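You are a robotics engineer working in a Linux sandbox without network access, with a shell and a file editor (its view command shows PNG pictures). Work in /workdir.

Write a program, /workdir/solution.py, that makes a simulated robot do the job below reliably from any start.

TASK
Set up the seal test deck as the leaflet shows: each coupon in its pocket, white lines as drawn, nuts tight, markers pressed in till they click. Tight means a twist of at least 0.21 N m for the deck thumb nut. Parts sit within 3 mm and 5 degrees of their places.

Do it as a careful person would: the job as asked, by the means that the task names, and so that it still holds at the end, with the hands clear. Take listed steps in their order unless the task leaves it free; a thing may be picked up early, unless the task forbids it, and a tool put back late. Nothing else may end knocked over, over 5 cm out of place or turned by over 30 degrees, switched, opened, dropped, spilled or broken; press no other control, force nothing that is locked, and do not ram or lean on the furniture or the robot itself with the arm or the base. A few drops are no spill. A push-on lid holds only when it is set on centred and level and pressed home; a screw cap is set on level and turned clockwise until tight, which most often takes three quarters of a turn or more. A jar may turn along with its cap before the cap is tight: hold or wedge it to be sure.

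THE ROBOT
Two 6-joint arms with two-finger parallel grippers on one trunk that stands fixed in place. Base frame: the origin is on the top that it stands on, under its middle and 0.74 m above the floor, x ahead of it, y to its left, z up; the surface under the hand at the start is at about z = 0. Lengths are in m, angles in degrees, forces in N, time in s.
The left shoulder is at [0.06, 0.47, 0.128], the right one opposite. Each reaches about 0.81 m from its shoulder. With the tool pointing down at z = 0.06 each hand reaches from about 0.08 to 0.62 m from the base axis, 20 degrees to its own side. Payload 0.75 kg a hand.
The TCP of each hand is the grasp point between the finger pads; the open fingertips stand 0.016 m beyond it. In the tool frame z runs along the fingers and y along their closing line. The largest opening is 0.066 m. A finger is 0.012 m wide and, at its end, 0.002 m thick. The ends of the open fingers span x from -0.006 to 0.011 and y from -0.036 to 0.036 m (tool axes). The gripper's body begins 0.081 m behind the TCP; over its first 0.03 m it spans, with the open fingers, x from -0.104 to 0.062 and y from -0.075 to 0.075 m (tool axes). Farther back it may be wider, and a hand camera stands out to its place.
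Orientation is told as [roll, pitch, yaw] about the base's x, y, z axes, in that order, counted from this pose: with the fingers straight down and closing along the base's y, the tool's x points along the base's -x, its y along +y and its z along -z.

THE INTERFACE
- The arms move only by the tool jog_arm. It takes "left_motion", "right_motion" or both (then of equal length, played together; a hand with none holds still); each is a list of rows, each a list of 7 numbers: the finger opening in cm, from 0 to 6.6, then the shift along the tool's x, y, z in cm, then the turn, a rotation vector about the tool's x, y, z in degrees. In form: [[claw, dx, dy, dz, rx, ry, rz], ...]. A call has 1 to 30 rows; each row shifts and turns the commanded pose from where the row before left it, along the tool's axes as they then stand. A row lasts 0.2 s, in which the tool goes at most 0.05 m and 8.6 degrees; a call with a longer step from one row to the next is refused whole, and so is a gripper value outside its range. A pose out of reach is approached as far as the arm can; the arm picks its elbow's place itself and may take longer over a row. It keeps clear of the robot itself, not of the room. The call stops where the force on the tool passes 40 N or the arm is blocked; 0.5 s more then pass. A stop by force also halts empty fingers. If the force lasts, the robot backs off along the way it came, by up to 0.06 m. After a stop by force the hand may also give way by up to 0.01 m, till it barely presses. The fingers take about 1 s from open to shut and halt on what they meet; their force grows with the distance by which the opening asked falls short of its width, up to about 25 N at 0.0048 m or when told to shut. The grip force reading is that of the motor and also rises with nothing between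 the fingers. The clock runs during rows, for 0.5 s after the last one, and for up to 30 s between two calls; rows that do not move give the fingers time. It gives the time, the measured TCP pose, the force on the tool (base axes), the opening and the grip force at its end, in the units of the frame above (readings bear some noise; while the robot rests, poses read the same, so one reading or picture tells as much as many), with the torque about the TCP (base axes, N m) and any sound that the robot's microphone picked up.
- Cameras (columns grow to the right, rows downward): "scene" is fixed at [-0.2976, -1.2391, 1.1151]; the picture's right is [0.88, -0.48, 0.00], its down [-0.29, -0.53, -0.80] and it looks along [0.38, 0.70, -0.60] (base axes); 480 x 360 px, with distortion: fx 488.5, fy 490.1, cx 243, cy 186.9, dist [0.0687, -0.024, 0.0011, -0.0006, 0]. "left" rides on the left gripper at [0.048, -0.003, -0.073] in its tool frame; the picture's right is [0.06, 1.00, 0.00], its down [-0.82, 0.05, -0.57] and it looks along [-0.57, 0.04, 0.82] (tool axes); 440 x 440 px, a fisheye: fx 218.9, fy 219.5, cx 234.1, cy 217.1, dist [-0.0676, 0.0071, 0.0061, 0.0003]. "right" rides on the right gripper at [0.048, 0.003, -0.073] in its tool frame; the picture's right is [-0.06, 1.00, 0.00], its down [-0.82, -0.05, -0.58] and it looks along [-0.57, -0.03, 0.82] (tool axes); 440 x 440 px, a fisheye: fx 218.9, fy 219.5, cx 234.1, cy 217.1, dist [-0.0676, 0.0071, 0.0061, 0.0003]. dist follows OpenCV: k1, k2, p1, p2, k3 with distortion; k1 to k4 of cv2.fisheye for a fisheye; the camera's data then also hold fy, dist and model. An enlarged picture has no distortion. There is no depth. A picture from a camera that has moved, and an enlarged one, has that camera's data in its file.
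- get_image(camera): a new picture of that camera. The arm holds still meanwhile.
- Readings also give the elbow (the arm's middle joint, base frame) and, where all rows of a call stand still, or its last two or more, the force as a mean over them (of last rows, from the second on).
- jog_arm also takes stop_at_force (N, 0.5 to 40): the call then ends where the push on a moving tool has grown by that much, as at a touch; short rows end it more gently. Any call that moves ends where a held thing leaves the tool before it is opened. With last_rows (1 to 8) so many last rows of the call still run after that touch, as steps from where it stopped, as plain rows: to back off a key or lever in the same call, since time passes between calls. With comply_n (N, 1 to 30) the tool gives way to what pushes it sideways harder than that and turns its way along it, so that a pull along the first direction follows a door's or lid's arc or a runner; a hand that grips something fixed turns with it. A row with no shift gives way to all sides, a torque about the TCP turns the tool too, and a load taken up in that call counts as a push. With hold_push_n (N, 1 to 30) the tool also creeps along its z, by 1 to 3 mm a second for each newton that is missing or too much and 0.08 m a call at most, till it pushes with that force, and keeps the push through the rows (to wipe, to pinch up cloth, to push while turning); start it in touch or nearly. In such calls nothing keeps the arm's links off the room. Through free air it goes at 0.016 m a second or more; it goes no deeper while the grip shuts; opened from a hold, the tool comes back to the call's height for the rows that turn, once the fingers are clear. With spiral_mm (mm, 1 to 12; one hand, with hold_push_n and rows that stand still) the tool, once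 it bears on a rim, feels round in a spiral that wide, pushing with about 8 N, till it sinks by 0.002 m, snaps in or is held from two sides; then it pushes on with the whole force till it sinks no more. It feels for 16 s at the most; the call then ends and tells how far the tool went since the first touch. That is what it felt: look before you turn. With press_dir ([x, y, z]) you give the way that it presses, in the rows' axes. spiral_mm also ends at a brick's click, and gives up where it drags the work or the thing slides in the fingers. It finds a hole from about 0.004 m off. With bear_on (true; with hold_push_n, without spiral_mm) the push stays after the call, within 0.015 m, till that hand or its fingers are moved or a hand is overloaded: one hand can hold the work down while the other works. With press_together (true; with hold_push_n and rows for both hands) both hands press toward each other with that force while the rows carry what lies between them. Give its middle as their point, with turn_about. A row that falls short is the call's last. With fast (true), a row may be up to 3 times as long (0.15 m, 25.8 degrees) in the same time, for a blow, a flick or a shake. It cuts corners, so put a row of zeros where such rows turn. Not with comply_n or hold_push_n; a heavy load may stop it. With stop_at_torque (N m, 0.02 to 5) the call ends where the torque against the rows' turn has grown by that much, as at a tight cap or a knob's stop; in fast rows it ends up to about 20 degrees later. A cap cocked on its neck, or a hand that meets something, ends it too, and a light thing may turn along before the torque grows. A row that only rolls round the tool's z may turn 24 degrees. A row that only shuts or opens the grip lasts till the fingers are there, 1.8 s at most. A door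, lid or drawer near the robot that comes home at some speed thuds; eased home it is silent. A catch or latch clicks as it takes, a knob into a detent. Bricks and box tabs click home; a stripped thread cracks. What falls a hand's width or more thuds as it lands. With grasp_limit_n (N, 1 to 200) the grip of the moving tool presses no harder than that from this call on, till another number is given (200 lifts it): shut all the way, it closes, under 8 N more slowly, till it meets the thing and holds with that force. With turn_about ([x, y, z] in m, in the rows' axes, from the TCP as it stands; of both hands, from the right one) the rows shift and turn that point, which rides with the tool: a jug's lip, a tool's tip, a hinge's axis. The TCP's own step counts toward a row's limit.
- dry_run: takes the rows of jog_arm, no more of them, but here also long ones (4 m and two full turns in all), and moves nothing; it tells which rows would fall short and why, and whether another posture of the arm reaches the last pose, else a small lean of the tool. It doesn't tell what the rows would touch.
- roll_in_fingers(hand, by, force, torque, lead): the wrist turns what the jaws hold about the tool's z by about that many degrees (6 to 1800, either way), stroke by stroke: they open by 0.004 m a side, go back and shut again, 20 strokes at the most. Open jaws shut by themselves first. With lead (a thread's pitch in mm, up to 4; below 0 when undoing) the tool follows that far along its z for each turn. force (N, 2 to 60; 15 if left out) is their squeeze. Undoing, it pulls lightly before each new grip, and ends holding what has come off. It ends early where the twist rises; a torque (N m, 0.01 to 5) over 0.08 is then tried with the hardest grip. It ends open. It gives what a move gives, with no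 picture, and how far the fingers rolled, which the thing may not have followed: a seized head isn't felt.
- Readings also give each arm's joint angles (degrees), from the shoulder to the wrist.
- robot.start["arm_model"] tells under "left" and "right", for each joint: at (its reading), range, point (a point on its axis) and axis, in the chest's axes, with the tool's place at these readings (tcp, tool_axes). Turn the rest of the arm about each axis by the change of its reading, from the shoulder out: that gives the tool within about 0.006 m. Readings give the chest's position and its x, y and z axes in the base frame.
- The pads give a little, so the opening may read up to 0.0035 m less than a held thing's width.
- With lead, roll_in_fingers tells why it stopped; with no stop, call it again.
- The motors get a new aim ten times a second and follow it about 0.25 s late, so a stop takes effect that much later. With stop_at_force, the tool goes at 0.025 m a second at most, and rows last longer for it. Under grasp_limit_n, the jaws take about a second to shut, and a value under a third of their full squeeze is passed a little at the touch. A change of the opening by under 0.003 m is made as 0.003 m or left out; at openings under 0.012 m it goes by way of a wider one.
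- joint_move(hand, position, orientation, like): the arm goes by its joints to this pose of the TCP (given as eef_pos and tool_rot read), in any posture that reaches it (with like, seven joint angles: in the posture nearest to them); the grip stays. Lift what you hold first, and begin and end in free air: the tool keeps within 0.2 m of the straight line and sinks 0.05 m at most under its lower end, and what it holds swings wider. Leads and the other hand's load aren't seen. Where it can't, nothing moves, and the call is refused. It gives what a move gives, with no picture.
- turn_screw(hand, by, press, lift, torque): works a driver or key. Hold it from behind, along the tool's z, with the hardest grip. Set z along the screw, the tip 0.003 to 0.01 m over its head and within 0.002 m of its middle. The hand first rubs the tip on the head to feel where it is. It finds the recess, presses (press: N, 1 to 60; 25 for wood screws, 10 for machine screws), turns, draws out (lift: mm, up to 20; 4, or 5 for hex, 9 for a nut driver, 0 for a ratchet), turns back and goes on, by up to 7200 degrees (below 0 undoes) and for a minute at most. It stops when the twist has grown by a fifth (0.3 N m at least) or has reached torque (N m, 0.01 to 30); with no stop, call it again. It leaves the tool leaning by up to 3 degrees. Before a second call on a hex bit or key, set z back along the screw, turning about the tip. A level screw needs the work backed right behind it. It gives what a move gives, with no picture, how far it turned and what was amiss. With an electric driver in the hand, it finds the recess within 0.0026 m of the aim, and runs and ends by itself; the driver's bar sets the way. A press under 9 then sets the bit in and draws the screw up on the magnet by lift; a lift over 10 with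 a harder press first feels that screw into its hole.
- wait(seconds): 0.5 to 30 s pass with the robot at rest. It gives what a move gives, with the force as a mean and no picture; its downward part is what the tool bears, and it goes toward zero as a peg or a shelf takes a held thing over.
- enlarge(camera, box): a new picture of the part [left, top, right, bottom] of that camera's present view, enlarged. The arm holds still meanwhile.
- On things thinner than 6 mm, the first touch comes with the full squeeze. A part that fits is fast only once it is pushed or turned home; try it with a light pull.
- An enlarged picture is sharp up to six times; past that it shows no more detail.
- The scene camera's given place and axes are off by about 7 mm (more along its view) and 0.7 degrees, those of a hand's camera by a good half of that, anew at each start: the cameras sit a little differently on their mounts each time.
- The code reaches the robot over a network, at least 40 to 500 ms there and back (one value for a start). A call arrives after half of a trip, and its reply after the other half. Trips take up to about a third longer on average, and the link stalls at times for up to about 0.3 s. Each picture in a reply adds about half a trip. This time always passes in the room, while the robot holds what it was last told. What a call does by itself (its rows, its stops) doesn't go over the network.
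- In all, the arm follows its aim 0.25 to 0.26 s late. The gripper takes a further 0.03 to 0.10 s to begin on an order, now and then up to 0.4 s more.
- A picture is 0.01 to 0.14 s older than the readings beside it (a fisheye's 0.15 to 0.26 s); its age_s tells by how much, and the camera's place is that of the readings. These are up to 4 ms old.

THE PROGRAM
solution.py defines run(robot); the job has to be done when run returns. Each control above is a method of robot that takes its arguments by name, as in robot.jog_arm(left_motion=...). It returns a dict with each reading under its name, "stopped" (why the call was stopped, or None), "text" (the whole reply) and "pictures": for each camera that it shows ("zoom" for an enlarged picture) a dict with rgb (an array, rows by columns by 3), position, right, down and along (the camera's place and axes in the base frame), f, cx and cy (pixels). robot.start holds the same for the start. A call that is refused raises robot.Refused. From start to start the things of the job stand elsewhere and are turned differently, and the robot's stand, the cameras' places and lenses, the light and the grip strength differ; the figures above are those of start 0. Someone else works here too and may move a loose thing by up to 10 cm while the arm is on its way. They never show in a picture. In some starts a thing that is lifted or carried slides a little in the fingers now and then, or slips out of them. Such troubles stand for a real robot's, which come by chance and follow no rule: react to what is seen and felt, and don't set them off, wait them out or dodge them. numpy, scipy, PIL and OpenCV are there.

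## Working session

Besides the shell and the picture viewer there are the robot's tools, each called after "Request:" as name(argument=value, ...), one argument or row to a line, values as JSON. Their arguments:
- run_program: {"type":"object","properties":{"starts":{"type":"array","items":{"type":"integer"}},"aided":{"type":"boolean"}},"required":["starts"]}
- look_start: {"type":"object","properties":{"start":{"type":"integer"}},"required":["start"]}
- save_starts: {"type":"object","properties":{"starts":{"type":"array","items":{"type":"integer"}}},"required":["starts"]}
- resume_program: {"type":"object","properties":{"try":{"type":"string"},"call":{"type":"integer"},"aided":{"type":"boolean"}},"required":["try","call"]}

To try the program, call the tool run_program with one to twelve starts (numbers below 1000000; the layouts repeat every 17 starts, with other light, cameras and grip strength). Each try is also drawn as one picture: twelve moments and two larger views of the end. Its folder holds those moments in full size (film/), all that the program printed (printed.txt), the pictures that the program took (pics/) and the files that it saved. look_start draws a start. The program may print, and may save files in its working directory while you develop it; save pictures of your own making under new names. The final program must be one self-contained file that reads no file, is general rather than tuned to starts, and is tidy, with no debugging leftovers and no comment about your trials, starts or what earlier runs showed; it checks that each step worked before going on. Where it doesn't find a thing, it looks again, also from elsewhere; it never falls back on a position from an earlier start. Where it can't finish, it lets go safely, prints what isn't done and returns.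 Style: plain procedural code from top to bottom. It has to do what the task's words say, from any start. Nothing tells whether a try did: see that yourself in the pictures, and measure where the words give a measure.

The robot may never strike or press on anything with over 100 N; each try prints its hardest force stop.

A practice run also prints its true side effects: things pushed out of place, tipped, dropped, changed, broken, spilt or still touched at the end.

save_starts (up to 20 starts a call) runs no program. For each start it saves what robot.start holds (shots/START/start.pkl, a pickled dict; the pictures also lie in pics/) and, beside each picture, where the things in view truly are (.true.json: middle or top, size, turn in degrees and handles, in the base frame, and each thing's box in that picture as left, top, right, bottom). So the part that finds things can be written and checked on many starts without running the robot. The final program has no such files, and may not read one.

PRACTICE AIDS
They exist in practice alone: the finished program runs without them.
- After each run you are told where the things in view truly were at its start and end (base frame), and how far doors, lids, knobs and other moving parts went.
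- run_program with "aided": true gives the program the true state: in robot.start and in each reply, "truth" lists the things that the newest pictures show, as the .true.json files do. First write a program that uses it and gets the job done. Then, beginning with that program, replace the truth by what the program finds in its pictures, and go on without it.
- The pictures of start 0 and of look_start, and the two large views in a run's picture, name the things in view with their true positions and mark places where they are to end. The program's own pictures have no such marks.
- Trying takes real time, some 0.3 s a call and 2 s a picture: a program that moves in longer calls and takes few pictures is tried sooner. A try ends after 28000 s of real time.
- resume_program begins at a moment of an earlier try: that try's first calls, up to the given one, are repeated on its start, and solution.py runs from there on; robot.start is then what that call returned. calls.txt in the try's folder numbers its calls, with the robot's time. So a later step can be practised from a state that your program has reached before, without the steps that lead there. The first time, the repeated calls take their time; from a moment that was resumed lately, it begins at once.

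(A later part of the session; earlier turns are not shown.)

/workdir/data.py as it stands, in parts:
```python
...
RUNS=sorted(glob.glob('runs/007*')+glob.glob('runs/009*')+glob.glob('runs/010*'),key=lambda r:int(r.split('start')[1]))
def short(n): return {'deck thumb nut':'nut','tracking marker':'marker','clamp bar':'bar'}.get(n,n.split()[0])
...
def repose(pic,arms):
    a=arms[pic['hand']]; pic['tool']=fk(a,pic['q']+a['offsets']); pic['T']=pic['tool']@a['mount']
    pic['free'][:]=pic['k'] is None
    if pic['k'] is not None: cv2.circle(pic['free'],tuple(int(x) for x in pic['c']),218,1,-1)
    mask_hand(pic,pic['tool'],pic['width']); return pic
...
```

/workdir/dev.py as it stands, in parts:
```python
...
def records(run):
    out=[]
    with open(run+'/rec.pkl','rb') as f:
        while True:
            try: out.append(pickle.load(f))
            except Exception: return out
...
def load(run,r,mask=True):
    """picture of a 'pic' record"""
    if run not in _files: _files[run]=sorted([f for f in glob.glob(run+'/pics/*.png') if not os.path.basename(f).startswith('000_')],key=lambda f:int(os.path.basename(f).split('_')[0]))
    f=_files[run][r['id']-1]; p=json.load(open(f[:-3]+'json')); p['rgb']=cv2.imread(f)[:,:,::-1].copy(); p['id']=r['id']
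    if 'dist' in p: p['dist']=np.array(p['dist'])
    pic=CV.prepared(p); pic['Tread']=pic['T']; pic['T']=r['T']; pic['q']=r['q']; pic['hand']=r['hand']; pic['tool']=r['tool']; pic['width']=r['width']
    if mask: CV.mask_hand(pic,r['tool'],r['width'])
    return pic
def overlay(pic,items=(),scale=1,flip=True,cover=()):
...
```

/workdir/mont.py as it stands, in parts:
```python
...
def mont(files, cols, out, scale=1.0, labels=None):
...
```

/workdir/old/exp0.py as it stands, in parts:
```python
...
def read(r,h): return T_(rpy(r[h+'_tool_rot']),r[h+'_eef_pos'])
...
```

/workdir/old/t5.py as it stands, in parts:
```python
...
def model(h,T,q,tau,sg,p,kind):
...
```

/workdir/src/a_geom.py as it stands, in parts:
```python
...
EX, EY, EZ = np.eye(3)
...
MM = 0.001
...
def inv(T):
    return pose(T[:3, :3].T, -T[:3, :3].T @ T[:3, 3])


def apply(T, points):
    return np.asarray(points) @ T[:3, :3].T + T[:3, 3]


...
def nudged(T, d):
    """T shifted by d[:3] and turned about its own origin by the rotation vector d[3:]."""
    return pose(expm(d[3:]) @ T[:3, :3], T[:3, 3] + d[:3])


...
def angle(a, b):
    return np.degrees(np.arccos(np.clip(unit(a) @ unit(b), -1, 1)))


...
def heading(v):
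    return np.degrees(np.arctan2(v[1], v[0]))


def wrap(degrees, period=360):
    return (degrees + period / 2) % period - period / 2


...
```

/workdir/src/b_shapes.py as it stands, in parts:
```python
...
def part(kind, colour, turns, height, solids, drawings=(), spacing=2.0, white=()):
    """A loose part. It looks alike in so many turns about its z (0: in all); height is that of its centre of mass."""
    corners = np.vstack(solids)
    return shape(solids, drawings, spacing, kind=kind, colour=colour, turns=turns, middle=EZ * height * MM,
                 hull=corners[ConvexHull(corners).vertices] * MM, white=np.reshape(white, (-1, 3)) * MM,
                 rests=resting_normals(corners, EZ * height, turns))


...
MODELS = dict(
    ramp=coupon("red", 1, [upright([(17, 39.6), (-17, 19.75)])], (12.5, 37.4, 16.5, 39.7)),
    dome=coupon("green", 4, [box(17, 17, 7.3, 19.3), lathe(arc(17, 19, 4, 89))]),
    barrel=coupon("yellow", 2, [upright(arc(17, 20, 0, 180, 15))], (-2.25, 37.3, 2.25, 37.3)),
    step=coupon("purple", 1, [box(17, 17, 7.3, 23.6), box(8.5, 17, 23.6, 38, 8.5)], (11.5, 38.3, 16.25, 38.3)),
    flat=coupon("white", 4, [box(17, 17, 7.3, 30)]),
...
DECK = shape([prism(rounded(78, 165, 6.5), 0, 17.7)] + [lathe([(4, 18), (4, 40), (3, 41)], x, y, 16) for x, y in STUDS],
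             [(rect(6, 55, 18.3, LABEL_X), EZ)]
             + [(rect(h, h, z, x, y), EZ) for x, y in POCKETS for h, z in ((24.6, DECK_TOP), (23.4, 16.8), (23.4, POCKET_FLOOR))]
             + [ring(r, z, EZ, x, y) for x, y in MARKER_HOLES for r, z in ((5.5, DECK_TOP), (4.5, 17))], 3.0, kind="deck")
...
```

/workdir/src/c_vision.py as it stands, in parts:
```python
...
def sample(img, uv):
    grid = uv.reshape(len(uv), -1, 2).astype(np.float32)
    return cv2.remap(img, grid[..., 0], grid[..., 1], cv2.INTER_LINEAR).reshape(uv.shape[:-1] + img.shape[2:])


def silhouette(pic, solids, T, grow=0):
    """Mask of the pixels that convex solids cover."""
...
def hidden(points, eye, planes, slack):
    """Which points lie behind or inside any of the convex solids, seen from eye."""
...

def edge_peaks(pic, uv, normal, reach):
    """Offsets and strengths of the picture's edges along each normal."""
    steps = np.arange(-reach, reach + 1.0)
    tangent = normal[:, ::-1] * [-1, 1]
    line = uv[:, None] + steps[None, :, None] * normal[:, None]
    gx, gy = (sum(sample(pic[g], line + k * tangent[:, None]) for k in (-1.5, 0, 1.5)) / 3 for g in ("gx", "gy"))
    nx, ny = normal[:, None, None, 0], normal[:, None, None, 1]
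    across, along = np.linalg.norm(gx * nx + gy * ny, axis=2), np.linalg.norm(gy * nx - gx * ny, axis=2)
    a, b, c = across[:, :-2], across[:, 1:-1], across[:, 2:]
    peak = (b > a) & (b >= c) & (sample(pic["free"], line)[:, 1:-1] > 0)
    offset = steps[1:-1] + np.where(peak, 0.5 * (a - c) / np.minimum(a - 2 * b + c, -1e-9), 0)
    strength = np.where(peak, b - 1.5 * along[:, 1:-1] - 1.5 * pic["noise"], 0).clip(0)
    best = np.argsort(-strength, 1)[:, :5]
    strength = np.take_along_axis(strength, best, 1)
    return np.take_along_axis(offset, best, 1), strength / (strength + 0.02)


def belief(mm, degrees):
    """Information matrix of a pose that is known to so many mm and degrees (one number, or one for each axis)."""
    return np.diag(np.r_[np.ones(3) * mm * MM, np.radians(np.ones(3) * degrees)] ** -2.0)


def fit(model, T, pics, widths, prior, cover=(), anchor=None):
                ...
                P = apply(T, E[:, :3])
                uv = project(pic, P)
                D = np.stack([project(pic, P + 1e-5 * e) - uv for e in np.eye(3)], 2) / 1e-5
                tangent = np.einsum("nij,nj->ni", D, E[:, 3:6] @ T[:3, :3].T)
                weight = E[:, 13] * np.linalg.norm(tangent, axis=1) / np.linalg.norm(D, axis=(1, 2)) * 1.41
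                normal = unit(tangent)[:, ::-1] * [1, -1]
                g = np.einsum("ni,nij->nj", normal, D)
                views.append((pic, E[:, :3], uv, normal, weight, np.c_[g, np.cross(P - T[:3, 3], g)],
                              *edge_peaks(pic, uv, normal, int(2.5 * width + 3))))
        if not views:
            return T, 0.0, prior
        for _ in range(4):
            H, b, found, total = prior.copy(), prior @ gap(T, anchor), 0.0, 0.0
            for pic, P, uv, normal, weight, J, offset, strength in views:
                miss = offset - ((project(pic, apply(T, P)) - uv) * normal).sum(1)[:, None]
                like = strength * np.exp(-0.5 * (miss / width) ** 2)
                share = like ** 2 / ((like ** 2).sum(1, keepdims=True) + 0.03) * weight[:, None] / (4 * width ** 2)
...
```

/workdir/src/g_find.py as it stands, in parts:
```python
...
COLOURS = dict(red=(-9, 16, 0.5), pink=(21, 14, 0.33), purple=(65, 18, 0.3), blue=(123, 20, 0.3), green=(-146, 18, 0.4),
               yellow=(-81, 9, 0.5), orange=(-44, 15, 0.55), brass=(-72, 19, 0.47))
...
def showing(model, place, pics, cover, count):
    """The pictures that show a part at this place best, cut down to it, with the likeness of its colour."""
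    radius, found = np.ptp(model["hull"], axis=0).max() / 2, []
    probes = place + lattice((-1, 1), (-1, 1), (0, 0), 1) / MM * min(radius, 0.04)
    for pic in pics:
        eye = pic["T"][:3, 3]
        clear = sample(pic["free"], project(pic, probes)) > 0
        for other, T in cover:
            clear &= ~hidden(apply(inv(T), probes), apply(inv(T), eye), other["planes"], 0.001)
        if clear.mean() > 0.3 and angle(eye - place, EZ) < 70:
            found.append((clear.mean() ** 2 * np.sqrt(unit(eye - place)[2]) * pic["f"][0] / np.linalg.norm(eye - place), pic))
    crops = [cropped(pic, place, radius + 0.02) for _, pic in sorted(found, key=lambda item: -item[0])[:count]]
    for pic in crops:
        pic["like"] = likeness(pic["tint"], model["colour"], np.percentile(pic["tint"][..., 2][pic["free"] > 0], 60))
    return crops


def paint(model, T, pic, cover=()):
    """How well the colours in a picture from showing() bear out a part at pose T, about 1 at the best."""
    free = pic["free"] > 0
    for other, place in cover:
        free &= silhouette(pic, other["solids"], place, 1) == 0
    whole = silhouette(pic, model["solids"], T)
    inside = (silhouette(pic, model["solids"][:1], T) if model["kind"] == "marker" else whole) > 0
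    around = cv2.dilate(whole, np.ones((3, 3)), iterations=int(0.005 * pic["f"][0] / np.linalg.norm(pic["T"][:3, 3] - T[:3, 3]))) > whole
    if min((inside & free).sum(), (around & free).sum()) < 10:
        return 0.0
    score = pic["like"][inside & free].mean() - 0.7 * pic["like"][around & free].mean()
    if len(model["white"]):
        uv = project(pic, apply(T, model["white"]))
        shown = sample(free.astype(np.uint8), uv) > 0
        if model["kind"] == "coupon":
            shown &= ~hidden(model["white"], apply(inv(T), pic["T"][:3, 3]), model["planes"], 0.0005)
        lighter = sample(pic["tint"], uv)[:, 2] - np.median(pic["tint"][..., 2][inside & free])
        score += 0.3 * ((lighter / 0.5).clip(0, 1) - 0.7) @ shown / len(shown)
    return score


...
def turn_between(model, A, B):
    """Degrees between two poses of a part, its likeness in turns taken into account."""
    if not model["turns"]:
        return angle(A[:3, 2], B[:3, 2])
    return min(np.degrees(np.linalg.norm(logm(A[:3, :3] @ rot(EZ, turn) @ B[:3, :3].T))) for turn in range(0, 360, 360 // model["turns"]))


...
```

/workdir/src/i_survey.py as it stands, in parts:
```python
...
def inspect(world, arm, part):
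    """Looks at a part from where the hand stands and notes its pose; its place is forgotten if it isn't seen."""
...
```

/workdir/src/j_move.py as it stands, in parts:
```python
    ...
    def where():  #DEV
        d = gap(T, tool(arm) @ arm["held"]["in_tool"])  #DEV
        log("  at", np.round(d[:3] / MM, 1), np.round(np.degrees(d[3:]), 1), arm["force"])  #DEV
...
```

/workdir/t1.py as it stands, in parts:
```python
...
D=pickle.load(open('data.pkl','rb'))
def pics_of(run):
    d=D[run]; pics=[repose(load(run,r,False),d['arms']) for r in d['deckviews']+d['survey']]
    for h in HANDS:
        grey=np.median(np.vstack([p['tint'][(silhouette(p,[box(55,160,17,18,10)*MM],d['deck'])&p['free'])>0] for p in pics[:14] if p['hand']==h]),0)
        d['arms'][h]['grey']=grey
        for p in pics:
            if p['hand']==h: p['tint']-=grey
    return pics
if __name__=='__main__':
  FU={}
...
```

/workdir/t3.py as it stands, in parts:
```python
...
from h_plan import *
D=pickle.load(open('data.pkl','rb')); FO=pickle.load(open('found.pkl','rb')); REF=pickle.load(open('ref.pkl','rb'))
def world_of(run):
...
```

```bash
cd /workdir && cat > sv.py <<'E'
"""sv.py RUN first last [size] [regex]: pictures first..last with what was seen in them"""
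from data import *
import re
run=glob.glob('runs/'+sys.argv[1]+'*')[0] if '_' not in sys.argv[1] else 'runs/'+sys.argv[1]
ids=[]
for a in sys.argv[2].split(','):
    a=[int(x) for x in a.split('-')]; ids+=list(range(a[0],a[-1]+1))
size=int(sys.argv[3]) if len(sys.argv)>3 else 330
R=records(run); P={r['id']:r for r in R if r['kind']=='pic'}; ims=[]; lab=[]
for i in ids:
    if i not in P: continue
    pic=load(run,P[i]); S=[r for r in R if r['kind']=='seen' and i in r['ids']] if 'raw' not in sys.argv else []
    items=[(DECK if r['name']=='deck' else MODELS[r['name'].split()[-1]],r['T']) for r in S if r['T'] is not None]
    ims.append(overlay(pic,items,size/max(pic['free'].shape),cover=[x for x in items if x[0] is not DECK and 0])); lab.append('%d '%i+' '.join('%s %.2f'%(r['name'][:9],r['score']) for r in S))
mont(ims,max(1,min(len(ims),1500//size)),'v/a.png',1,lab)
E
python3 sv.py 011_start34 35-46 370; grep -v "settle\|find\|solved" runs/011_start35/log.txt | grep "===\|shut\|seated\|inspect\|stop\|no plan\|wall" | cut -c1-150 | head -60
```

```text
[70 158s p34] ===  ramp left final 1.4 lean 1
[73 172s p36] inspect ramp 1.04 (array([ 2.3, -1.5, -2.8]), np.float64(1.6))
[76 179s p36] shut 0.033
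[103 226s p44]    > jog_arm ['the left tool went since the first touch: [-0.0032, 0.0031, -0.008]', 'stopped in row 10 (left hand): it sank and bears 
[108 231s p46] inspect ramp 0.97 (array([-1. ,  1. ,  0.2]), np.float64(2.2))
[108 231s p46] seated? ramp [ 0.6  0.1 -0.3] 0.7
[108 231s p46] ===  dome right final 3.3 lean 28
[112 241s p48] inspect dome 1.02 (array([-0.3,  0.2,  1.5]), np.float64(1.0))
[116 250s p48] shut 0.033
[130 272s p54] inspect dome 0.92 (array([-0. , -0.1,  2.3]), np.float64(2.0))
[130 272s p54] seated? dome [ 0.2 -0.1  0.8] 2.3
[130 272s p54] ===  barrel left final 1.9 lean 8
[134 283s p56] inspect barrel 1.06 (array([ 0.8, -1.3,  1.1]), np.float64(2.3))
[141 295s p56] shut 0.033
[154 322s p60]    > jog_arm ['the left tool went since the first touch: [-0.0018, 0.0011, -0.0061]', 'stopped in row 10 (left hand): it sank and bears
[159 327s p62] inspect barrel 1.0 (array([0.1, 0.6, 6. ]), np.float64(3.1))
[159 327s p62] seated? barrel [-0.7  0.1  6. ] 2.2
[159 327s p62] ===  barrel left final 2.0 lean 9
[162 331s p64] inspect barrel 0.99 (array([-0.2, -0.2,  1.1]), np.float64(0.1))
[172 348s p64] shut 0.033
[183 369s p68]    > jog_arm ['the left tool went since the first touch: [-0.0053, 0.0044, -0.0074]', 'stopped in row 10 (left hand): it sank and bears
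[188 374s p70] inspect barrel 1.03 (array([ 0.3, -0.4,  6.7]), np.float64(1.6))
[188 374s p70] seated? barrel [-0.9 -0.2  6.3] 2.1
[188 374s p70] ===  barrel left final 2.0 lean 9
[191 377s p72] inspect barrel 1.02 (array([-0.2,  0. , -0.2]), np.float64(0.2))
[201 394s p72] shut 0.033
[229 436s p80]    > jog_arm ['the left tool went since the first touch: [-0.0037, 0.0018, -0.0072]', 'stopped in row 10 (left hand): it sank and bears
[234 441s p82] inspect barrel 0.99 (array([-0.2, -0.2,  4.4]), np.float64(2.1))
[234 441s p82] seated? barrel [-1.2 -0.7  4.2] 1.2
[234 441s p82] ===  barrel left final 2.0 lean 10
[237 444s p84] inspect barrel 0.98 (array([ 0.6,  0.5, -0.9]), np.float64(1.3))
[249 464s p84] shut 0.033
[260 483s p88]    > jog_arm ['the left tool went since the first touch: [-0.0015, 0.0013, -0.0072]', 'stopped in row 10 (left hand): it sank and bears
[265 489s p90] inspect barrel 1.03 (array([0.3, 0.8, 3.7]), np.float64(1.8))
[265 489s p90] seated? barrel [-0.2 -0.3  3.4] 1.2
[265 489s p90] ===  step right final 1.4 lean 1
[269 500s p92] inspect step 1.0 (array([-0.3, -0.5,  0.9]), np.float64(0.4))
[273 508s p92] shut 0.033
[283 531s p96]    > jog_arm ['the right tool went since the first touch: [-0.0019, -0.0019, -0.0063]', 'stopped in row 10 (right hand): it sank and be
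[288 536s p98] inspect step 0.95 (array([ 0.6,  0.5, -0.5]), np.float64(0.9))
[288 536s p98] seated? step [ 0.1 -0.7 -0.5] 1.2
[288 536s p98] ===  flat left final 1.5 lean 4
[292 548s p100] inspect flat 1.0 (array([ 1.3, -0. , -2.6]), np.float64(4.6))
[300 562s p100] shut 0.033
[337 629s p110] inspect flat 0.92 (array([12.7, 15.1, -4.3]), np.float64(7.6))
[337 629s p110] seated? flat [15.5 16.2  7.3] 8.5
[337 629s p110] ===  flat left final 1.4 lean 0
[340 633s p112] inspect flat 0.9 (array([-0.5,  0.2,  0. ]), np.float64(0.2))
[351 652s p112] shut 0.033
[364 676s p116]    > jog_arm ['the left tool went since the first touch: [-0.0028, 0.0045, -0.0077]', 'stopped in row 10 (left hand): it sank and bear
[369 682s p118] inspect flat 0.9 (array([-0.2,  1.3, -0.4]), np.float64(2.2))
[369 682s p118] seated? flat [ 0.9  0.2 -0.8] 0.1
[369 682s p118] ===  groove left final 3.5 lean 30
[372 688s p120] inspect groove 0.98 (array([-0.2, -0.6, -0.4]), np.float64(0.8))
[373 690s p120]   stop left None ["left hand out of reach, approached as far as the arm can: row 2 (row 2: the arm would meet the robot's body; short 
[374 691s p120]   stop left None ["left hand out of reach, approached as far as the arm can: row 1 (row 1: the arm would meet the robot's body; short 
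[375 692s p120]   stop left None ["left hand out of reach, approached as far as the arm can: row 1 (row 1: the arm would meet the robot's body; short 
[375 692s p120] shut 0.0459
[377 695s p120]   stop left None ["left hand out of reach, approached as far as the arm can: row 2 (row 2: the arm would meet the robot's body; short 
[378 697s p120] ===  groove left final 3.5 lean 30
```

View /workdir/v/a.png

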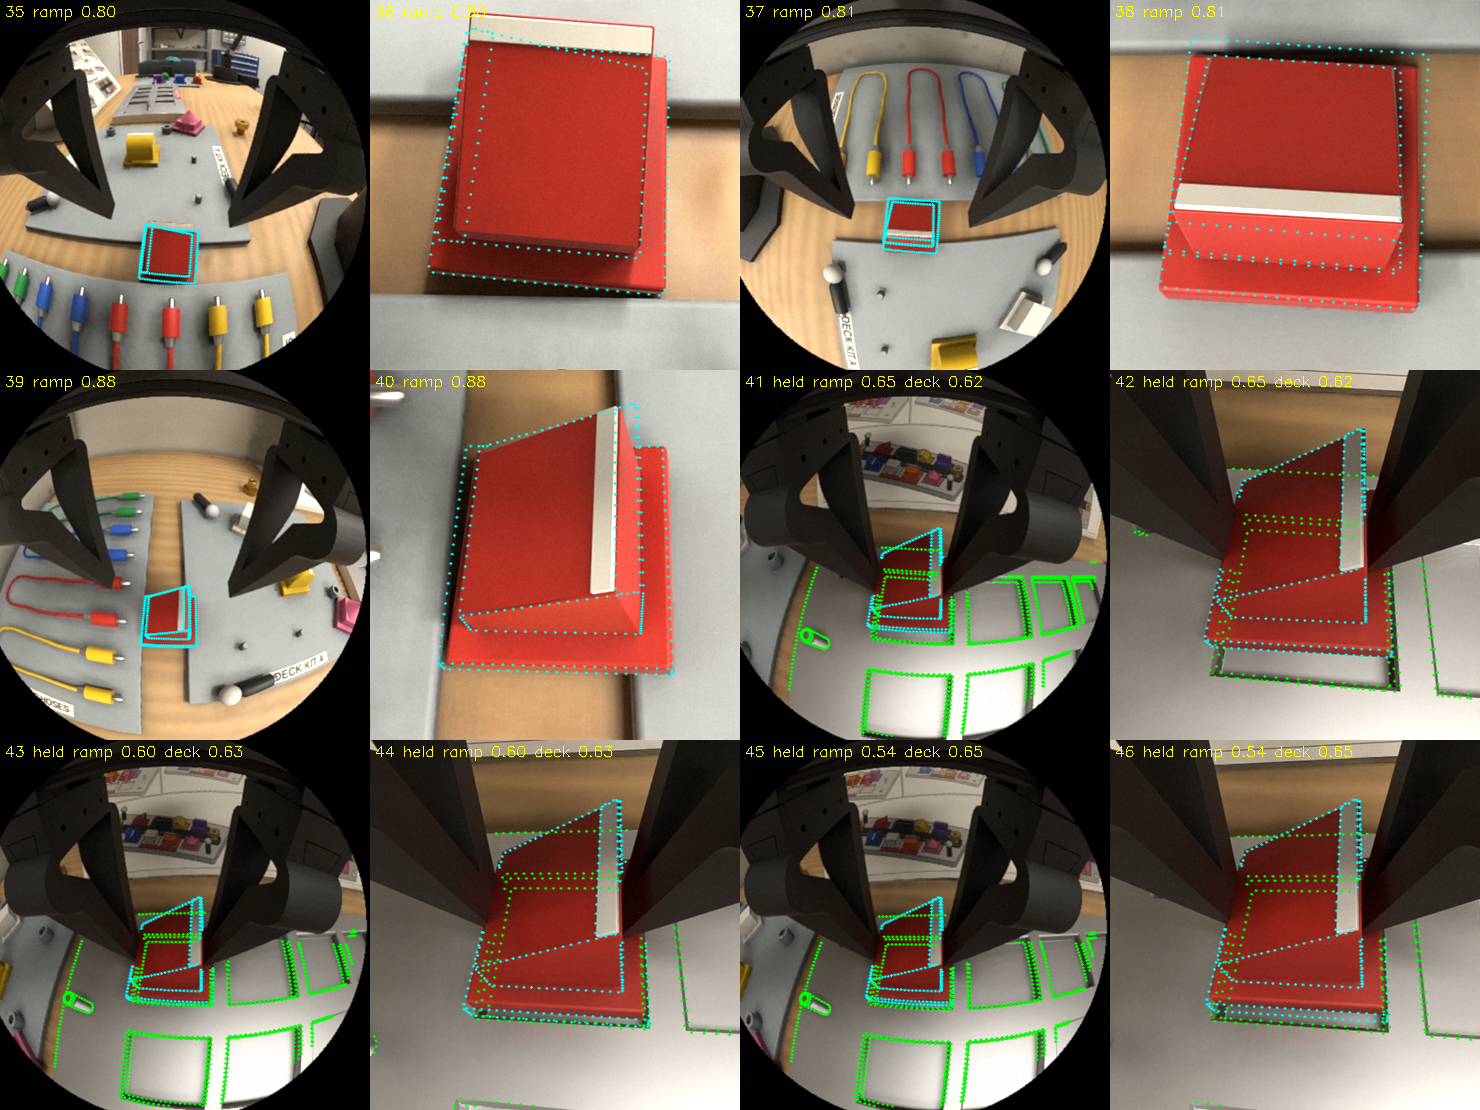

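```bash
cd /workdir && python3 sv.py 011_start35 56,60,62,70,82,90,101-106 370; grep -v "settle\|find\|solved" runs/011_start35/log.txt | grep "p10[0-9]\]" | cut -c1-150 | head -30
```

```text
[292 548s p100] inspect flat 1.0 (array([ 1.3, -0. , -2.6]), np.float64(4.6))
[299 560s p100] at grasp [ 0.9  0.  -1.4] [ 7.1 -0.8  3.3]
[300 562s p100] shut 0.033
[301 564s p100] line up flat 2.1
[305 573s p102] hold 0.58 [-1.7  0.1  0.1] [ 0.3  0.  -0. ] w 0.033
[305 573s p102] deck 0.65 [ 0.4 -0.2  0.2] [0.2 0.4 0.1]
[305 573s p102]   miss [-1.6  0.  -9.9] [-0.2  2.   0.5]
[312 581s p104] hold 0.52 [ 2.9 -0.9 -2.3] [-0.3  4.2 -0.3] w 0.033
[312 581s p104] deck 0.65 [ 0.5 -0.2  0.3] [0.1 0.3 0.2]
[312 581s p104]   miss [ 0.3 -1.1 -1.6] [-0.8 -4.4 -0.4]
[319 590s p106] hold 0.52 [ 1.2 -0.8 -1.5] [-0.2 -0.1 -0.4] w 0.033
[319 590s p106] deck 0.64 [ 0.7 -0.4  0.1] [0.2 0.2 0.2]
[319 590s p106]   miss [ 2.8 -1.7 -1.5] [-0.5 -0.1 -0.2]
[326 598s p108] hold 0.38 [ 4.5  2.1 -4. ] [0.5 4.2 1.6] w 0.033
[326 598s p108] deck 0.65 [ 0.7 -0.3  0. ] [0.1 0.3 0.2]
[326 598s p108]   miss [ 3.4 -1.6 -3.2] [ 0.2 -4.1  1.8]
[330 604s p108]   at [-0.4  0.2 11.6] [-0.1 -0.3  0.1] [ 0.9 -0.5  2.5]
[331 607s p108]   at [-0.3 -0.3 11.4] [-0.2 -0.4  0.1] [ 0.  -0.1  6.5]
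[332 624s p108]    > jog_arm ['the left tool went since the first touch: [0.0035, 0.0012, 0.0002]']
[332 624s p108]   at [ 3.1  0.1 11.7] [-2.1  0.   1.3] [-6.4 -3.7  8.1]
```

View /workdir/v/a.png

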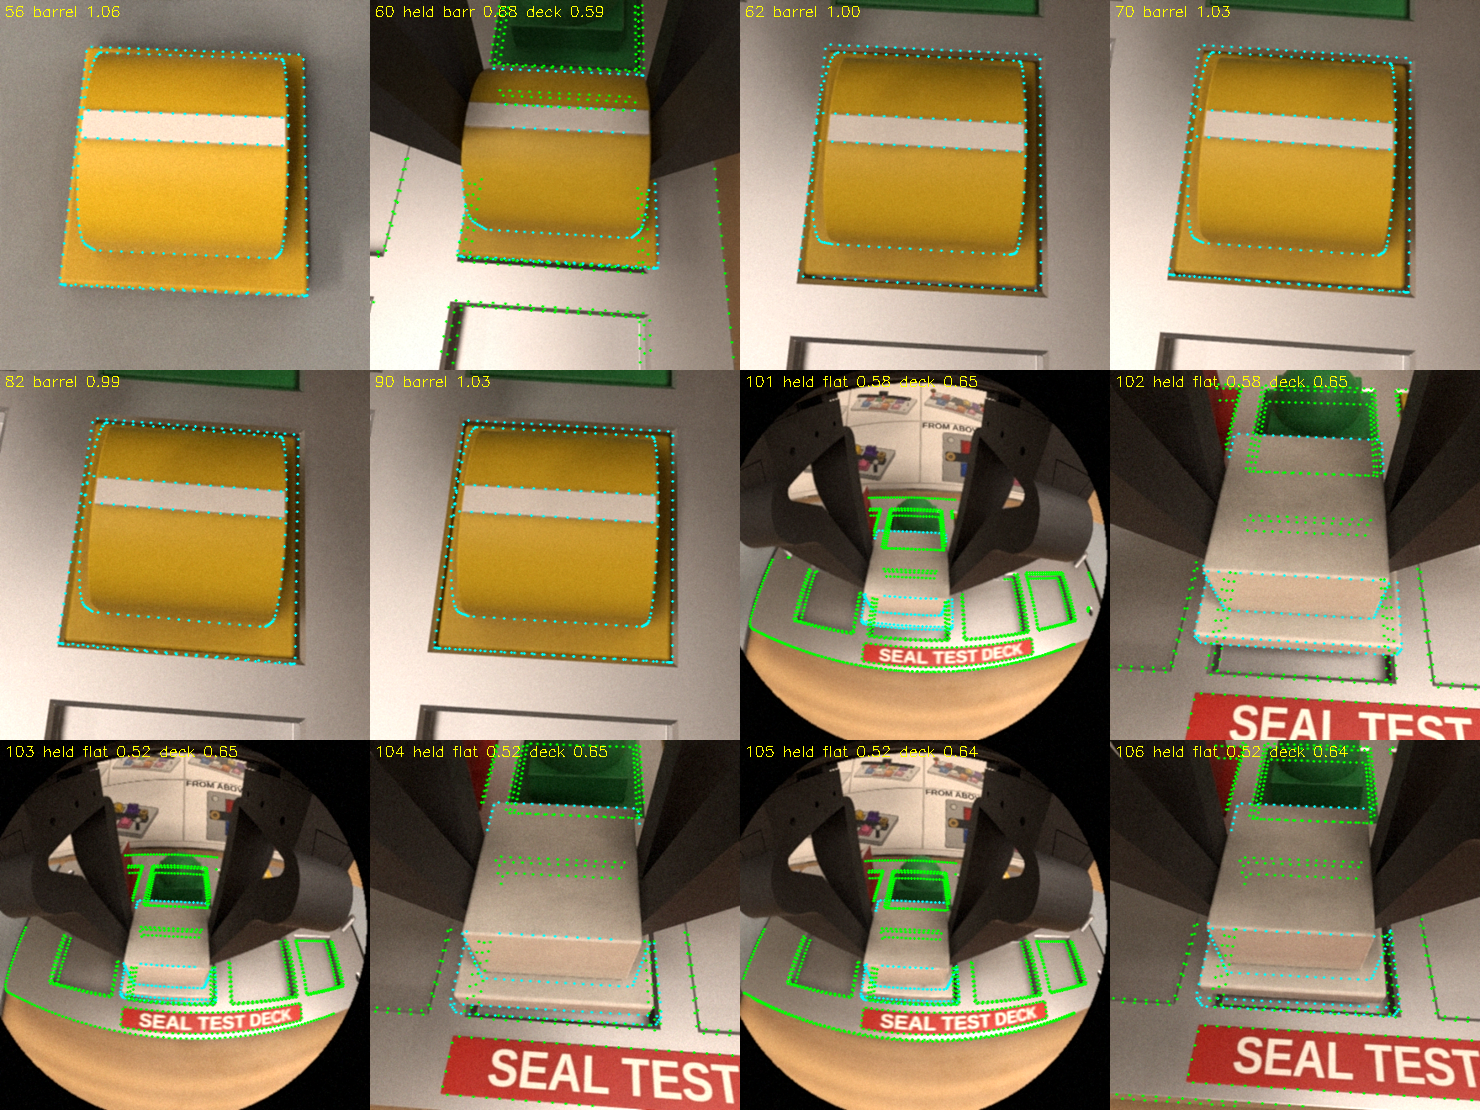

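```bash
cd /workdir && python3 - <<'E'
s=open('src/c_vision.py').read()
a=s.index('def edge_peaks'); b=s.index('def belief')
s=s[:a]+'''def coloured(model, T, pic):
    """Mask of the pixels that should have a part's own colour."""
    mask = silhouette(pic, model["solids"][:1 if model["kind"] == "marker" else None], T)
    if len(model["white"]) and not hidden(model["white"], apply(inv(T), pic["T"][:3, 3]), model["planes"], 0.0005).all():
        mask[silhouette(pic, model["lines"], T) > 0] = 0
    return mask


def edge_peaks(pic, uv, normal, reach, mask=None):
    """Offsets and strengths of the picture's edges along each normal; weaker where their sides don't agree with the mask."""
    steps = np.arange(-reach, reach + 1.0)
    tangent = normal[:, ::-1] * [-1, 1]
    line = uv[:, None] + steps[None, :, None] * normal[:, None]
    gx, gy = (sum(sample(pic[g], line + k * tangent[:, None]) for k in (-1.5, 0, 1.5)) / 3 for g in ("gx", "gy"))
    nx, ny = normal[:, None, None, 0], normal[:, None, None, 1]
    across, along = np.linalg.norm(gx * nx + gy * ny, axis=2), np.linalg.norm(gy * nx - gx * ny, axis=2)
    a, b, c = across[:, :-2], across[:, 1:-1], across[:, 2:]
    peak = (b > a) & (b >= c) & (sample(pic["free"], line)[:, 1:-1] > 0)
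    offset = steps[1:-1] + np.where(peak, 0.5 * (a - c) / np.minimum(a - 2 * b + c, -1e-9), 0)
    strength = np.where(peak, b - 1.5 * along[:, 1:-1] - 1.5 * pic["noise"], 0).clip(0)
    strength /= strength + 0.02
    if mask is not None:
        side = normal * (2.2 if pic["k"] is not None else 3.5)
        expected = [sample(mask.astype(np.float32), uv + s * side)[:, None] for s in (1, -1)]
        observed = [sample(pic["like"], line[:, 1:-1] + s * side[:, None]) for s in (1, -1)]
        change = ((observed[0] - observed[1]) * (expected[0] - expected[1])).clip(0)
        strength = np.where(peak, np.maximum(strength, change), 0)
        strength *= 1 - pic["trust"] * np.maximum(*[np.abs(e - o) for e, o in zip(expected, observed)])
    best = np.argsort(-strength, 1)[:, :5]
    return np.take_along_axis(offset, best, 1), np.take_along_axis(strength, best, 1)


'''+s[b:]
s=s.replace('''*edge_peaks(pic, uv, normal, int(2.5 * width + 3))))''','''*edge_peaks(pic, uv, normal, int(2.5 * width + 3), coloured(model, T, pic) if "like" in pic else None)))''')
open('src/c_vision.py','w').write(s)
s=open('src/b_shapes.py').read()
s=s.replace('''white=np.reshape(white, (-1, 3)) * MM,''','''white=np.reshape(white, (-1, 3)) * MM,
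                 lines=[np.array(corners) * MM for corners, _ in drawings if kind == "coupon"] + [s * MM for s in solids[2:] if kind == "marker"],''')
open('src/b_shapes.py','w').write(s)
s=open('src/g_find.py').read()
s=s.replace('''np.percentile(pic["tint"][..., 2][pic["free"] > 0], 60))
''','''np.percentile(pic["tint"][..., 2][pic["free"] > 0], 60)).astype(np.float32)
        pic["trust"] = 0.75 if model["colour"] in COLOURS and model["kind"] == "coupon" else 0.4
''')
s=s.replace("score += 0.3 * ((lighter / 0.5).clip(0, 1) - 0.7) @ shown / len(shown)","score += 0.5 * ((lighter / 0.4).clip(0, 1) - 0.8) @ shown / len(shown)")
open('src/g_find.py','w').write(s)
E
cat > t4.py <<'E'
"""close looks: from survey estimate (and perturbed) to final pose"""
from data import *
import i_survey as I
from i_survey import *
from t1 import pics_of, D
FO=pickle.load(open('found.pkl','rb')); REF=pickle.load(open('ref.pkl','rb'))
def one(run):
    d=D[run]; pics_of(run); world,out=FO[run]; res=[]; rng=np.random.default_rng(0)
    for (t,recs),ref in zip(d['close'],REF[run]):
        n=ref[0]; m=MODELS[n]
        if len(recs)<2: continue
        wide=repose(load(run,recs[0],False),d['arms']); z=load(run,recs[1]); z['T']=wide['T']@inv(recs[0]['T'])@recs[1]['T']
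        for p in (wide,z): p['tint']-=d['arms'][p['hand']]['grey']
        I.look=lambda arm:wide; I.enlarge=lambda *a:z
        T0=min([o[1] for o in out if o[0]==n],key=lambda T:np.linalg.norm(T[:3,3]-ref[1][:3,3]))
        if np.linalg.norm(T0[:3,3]-ref[1][:3,3])>0.05: T0=ref[1]
        Ts=[]
        for k in range(3):
            T1=T0 if k==0 else nudged(T0,np.r_[rng.normal(0,0.0025,3),rng.normal(0,0.07 if n!='bar' else 0.02,3)])
            part=dict(name=n,model=m,T=T1); w=dict(world,parts=[part]+[dict(model=MODELS[o[0]],T=o[1]) for o in out if np.linalg.norm(o[1][:3,3]-T0[:3,3])>0.02])
            inspect(w,None,part); Ts.append((part['T'],part['score']))
        T,s=Ts[0]
        if T is None: res.append((run[-2:],n,0,99,99,99,99,None)); continue
        tilt=angle(T[:3,2],EZ)-t['tilt']; dy=wrap(heading(T[:3,0])-t['yaw'],360/m['turns']) if m['turns'] else 0
        c=apply(T,m['middle']); sp=max(np.linalg.norm(apply(U,m['middle'])-c)*1000 if U is not None else 99 for U,_ in Ts); sa=max(turn_between(m,T,U) if U is not None else 99 for U,_ in Ts)
        res.append((run[-2:],n,s,tilt,dy,sp,sa,T))
    return res
if __name__=='__main__':
    from multiprocessing import Pool
    cv2.setNumThreads(0)
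    with Pool(2) as p: res=sum(p.map(one,RUNS,1),[])
    pickle.dump(res,open('t4.pkl','wb'))
    for n in MODELS:
        a=np.array([r[2:7] for r in res if r[1]==n]); print('%7s score min %.2f med %.2f  tilt rms %.1f yaw rms %.1f spread mm %.1f deg %.1f'%(n,a[:,0].min(),np.median(a[:,0]),*np.sqrt((a[:,1:].clip(-10,10)**2).mean(0))),[(r[0],)+tuple(np.round(r[2:7],1).tolist()) for r in res if r[1]==n and (max(abs(r[3]),abs(r[4]),r[6])>4 or r[5]>2.5)][:5])
E
export OMP_NUM_THREADS=1 OPENBLAS_NUM_THREADS=1; time python3 t4.py
```

```text
   ramp score min 1.04 med 1.12  tilt rms 0.5 yaw rms 0.6 spread mm 0.0 deg 0.0 []
   dome score min 0.95 med 1.02  tilt rms 1.3 yaw rms 0.5 spread mm 0.1 deg 0.1 []
 barrel score min 1.03 med 1.08  tilt rms 0.5 yaw rms 0.5 spread mm 0.0 deg 0.0 []
   step score min 1.00 med 1.06  tilt rms 0.6 yaw rms 0.7 spread mm 0.0 deg 0.0 []
   flat score min 0.83 med 1.05  tilt rms 0.5 yaw rms 0.7 spread mm 0.0 deg 0.0 []
 groove score min 0.95 med 1.05  tilt rms 0.6 yaw rms 0.6 spread mm 0.0 deg 0.0 []
  ridge score min 0.97 med 1.03  tilt rms 0.4 yaw rms 0.5 spread mm 0.0 deg 0.0 []
   cone score min 0.80 med 1.05  tilt rms 0.8 yaw rms 0.5 spread mm 0.3 deg 0.2 []
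    nut score min 0.87 med 1.07  tilt rms 4.2 yaw rms 0.0 spread mm 0.6 deg 1.6 [('19', 1.1, 1.5, 0.0, 2.7, 4.6), ('21', 1.1, 6.8, 0.0, 0.8, 3.8), ('24', 0.9, 4.5, 0.0, 0.2, 0.7), ('24', 1.1, 6.8, 0.0, 0.2, 1.5), ('27', 1.0, 5.1, 0.0, 1.2, 2.8)]
 marker score min 0.77 med 0.96  tilt rms 2.5 yaw rms 0.0 spread mm 1.6 deg 2.2 [('20', 0.8, -0.2, 0.0, 9.1, 6.2), ('29', 0.9, 13.0, 0.0, 0.4, 12.2)]
    bar score min 0.56 med 0.65  tilt rms 3.5 yaw rms 0.6 spread mm 1.0 deg 2.5 [('17', 0.7, 9.3, -0.3, 0.0, 0.0), ('27', 0.7, -12.9, 0.2, 0.5, 0.2), ('32', 0.6, 1.1, -0.2, 3.8, 13.2)]
real	0m52.266s
user	1m39.277s
sys	0m1.982s
```

```bash
cd /workdir && cat > v6.py <<'E'
from data import *
from t1 import pics_of, D
res=pickle.load(open('t4.pkl','rb')); ims=[]; lab=[]
for a in sys.argv[1:]:
    s,n=a.split(':'); run=[r for r in RUNS if r[-2:]==s][0]; d=D[run]
    rs=[r for r in res if r[0]==s and r[1]==n]; cl=[c for c in d['close'] if short(c[0]['name'])==n and len(c[1])>1]
    k=int(np.argmax([max(abs(r[3]),r[6]) for r in rs])); r=rs[k]; t,recs=cl[k]
    wide=repose(load(run,recs[0],False),d['arms']); z=load(run,recs[1]); z['T']=wide['T']@inv(recs[0]['T'])@recs[1]['T']
    ims+=[overlay(p,[(MODELS[n],r[7])],370/max(p['free'].shape)) for p in ((wide,z) if n=='bar' else (z,))]
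mont(ims,4,'v/a.png')
E
python3 v6.py 17:bar 27:bar 32:bar 30:bar 20:marker 29:marker 21:nut 24:nut
```

```text
(no output)
```

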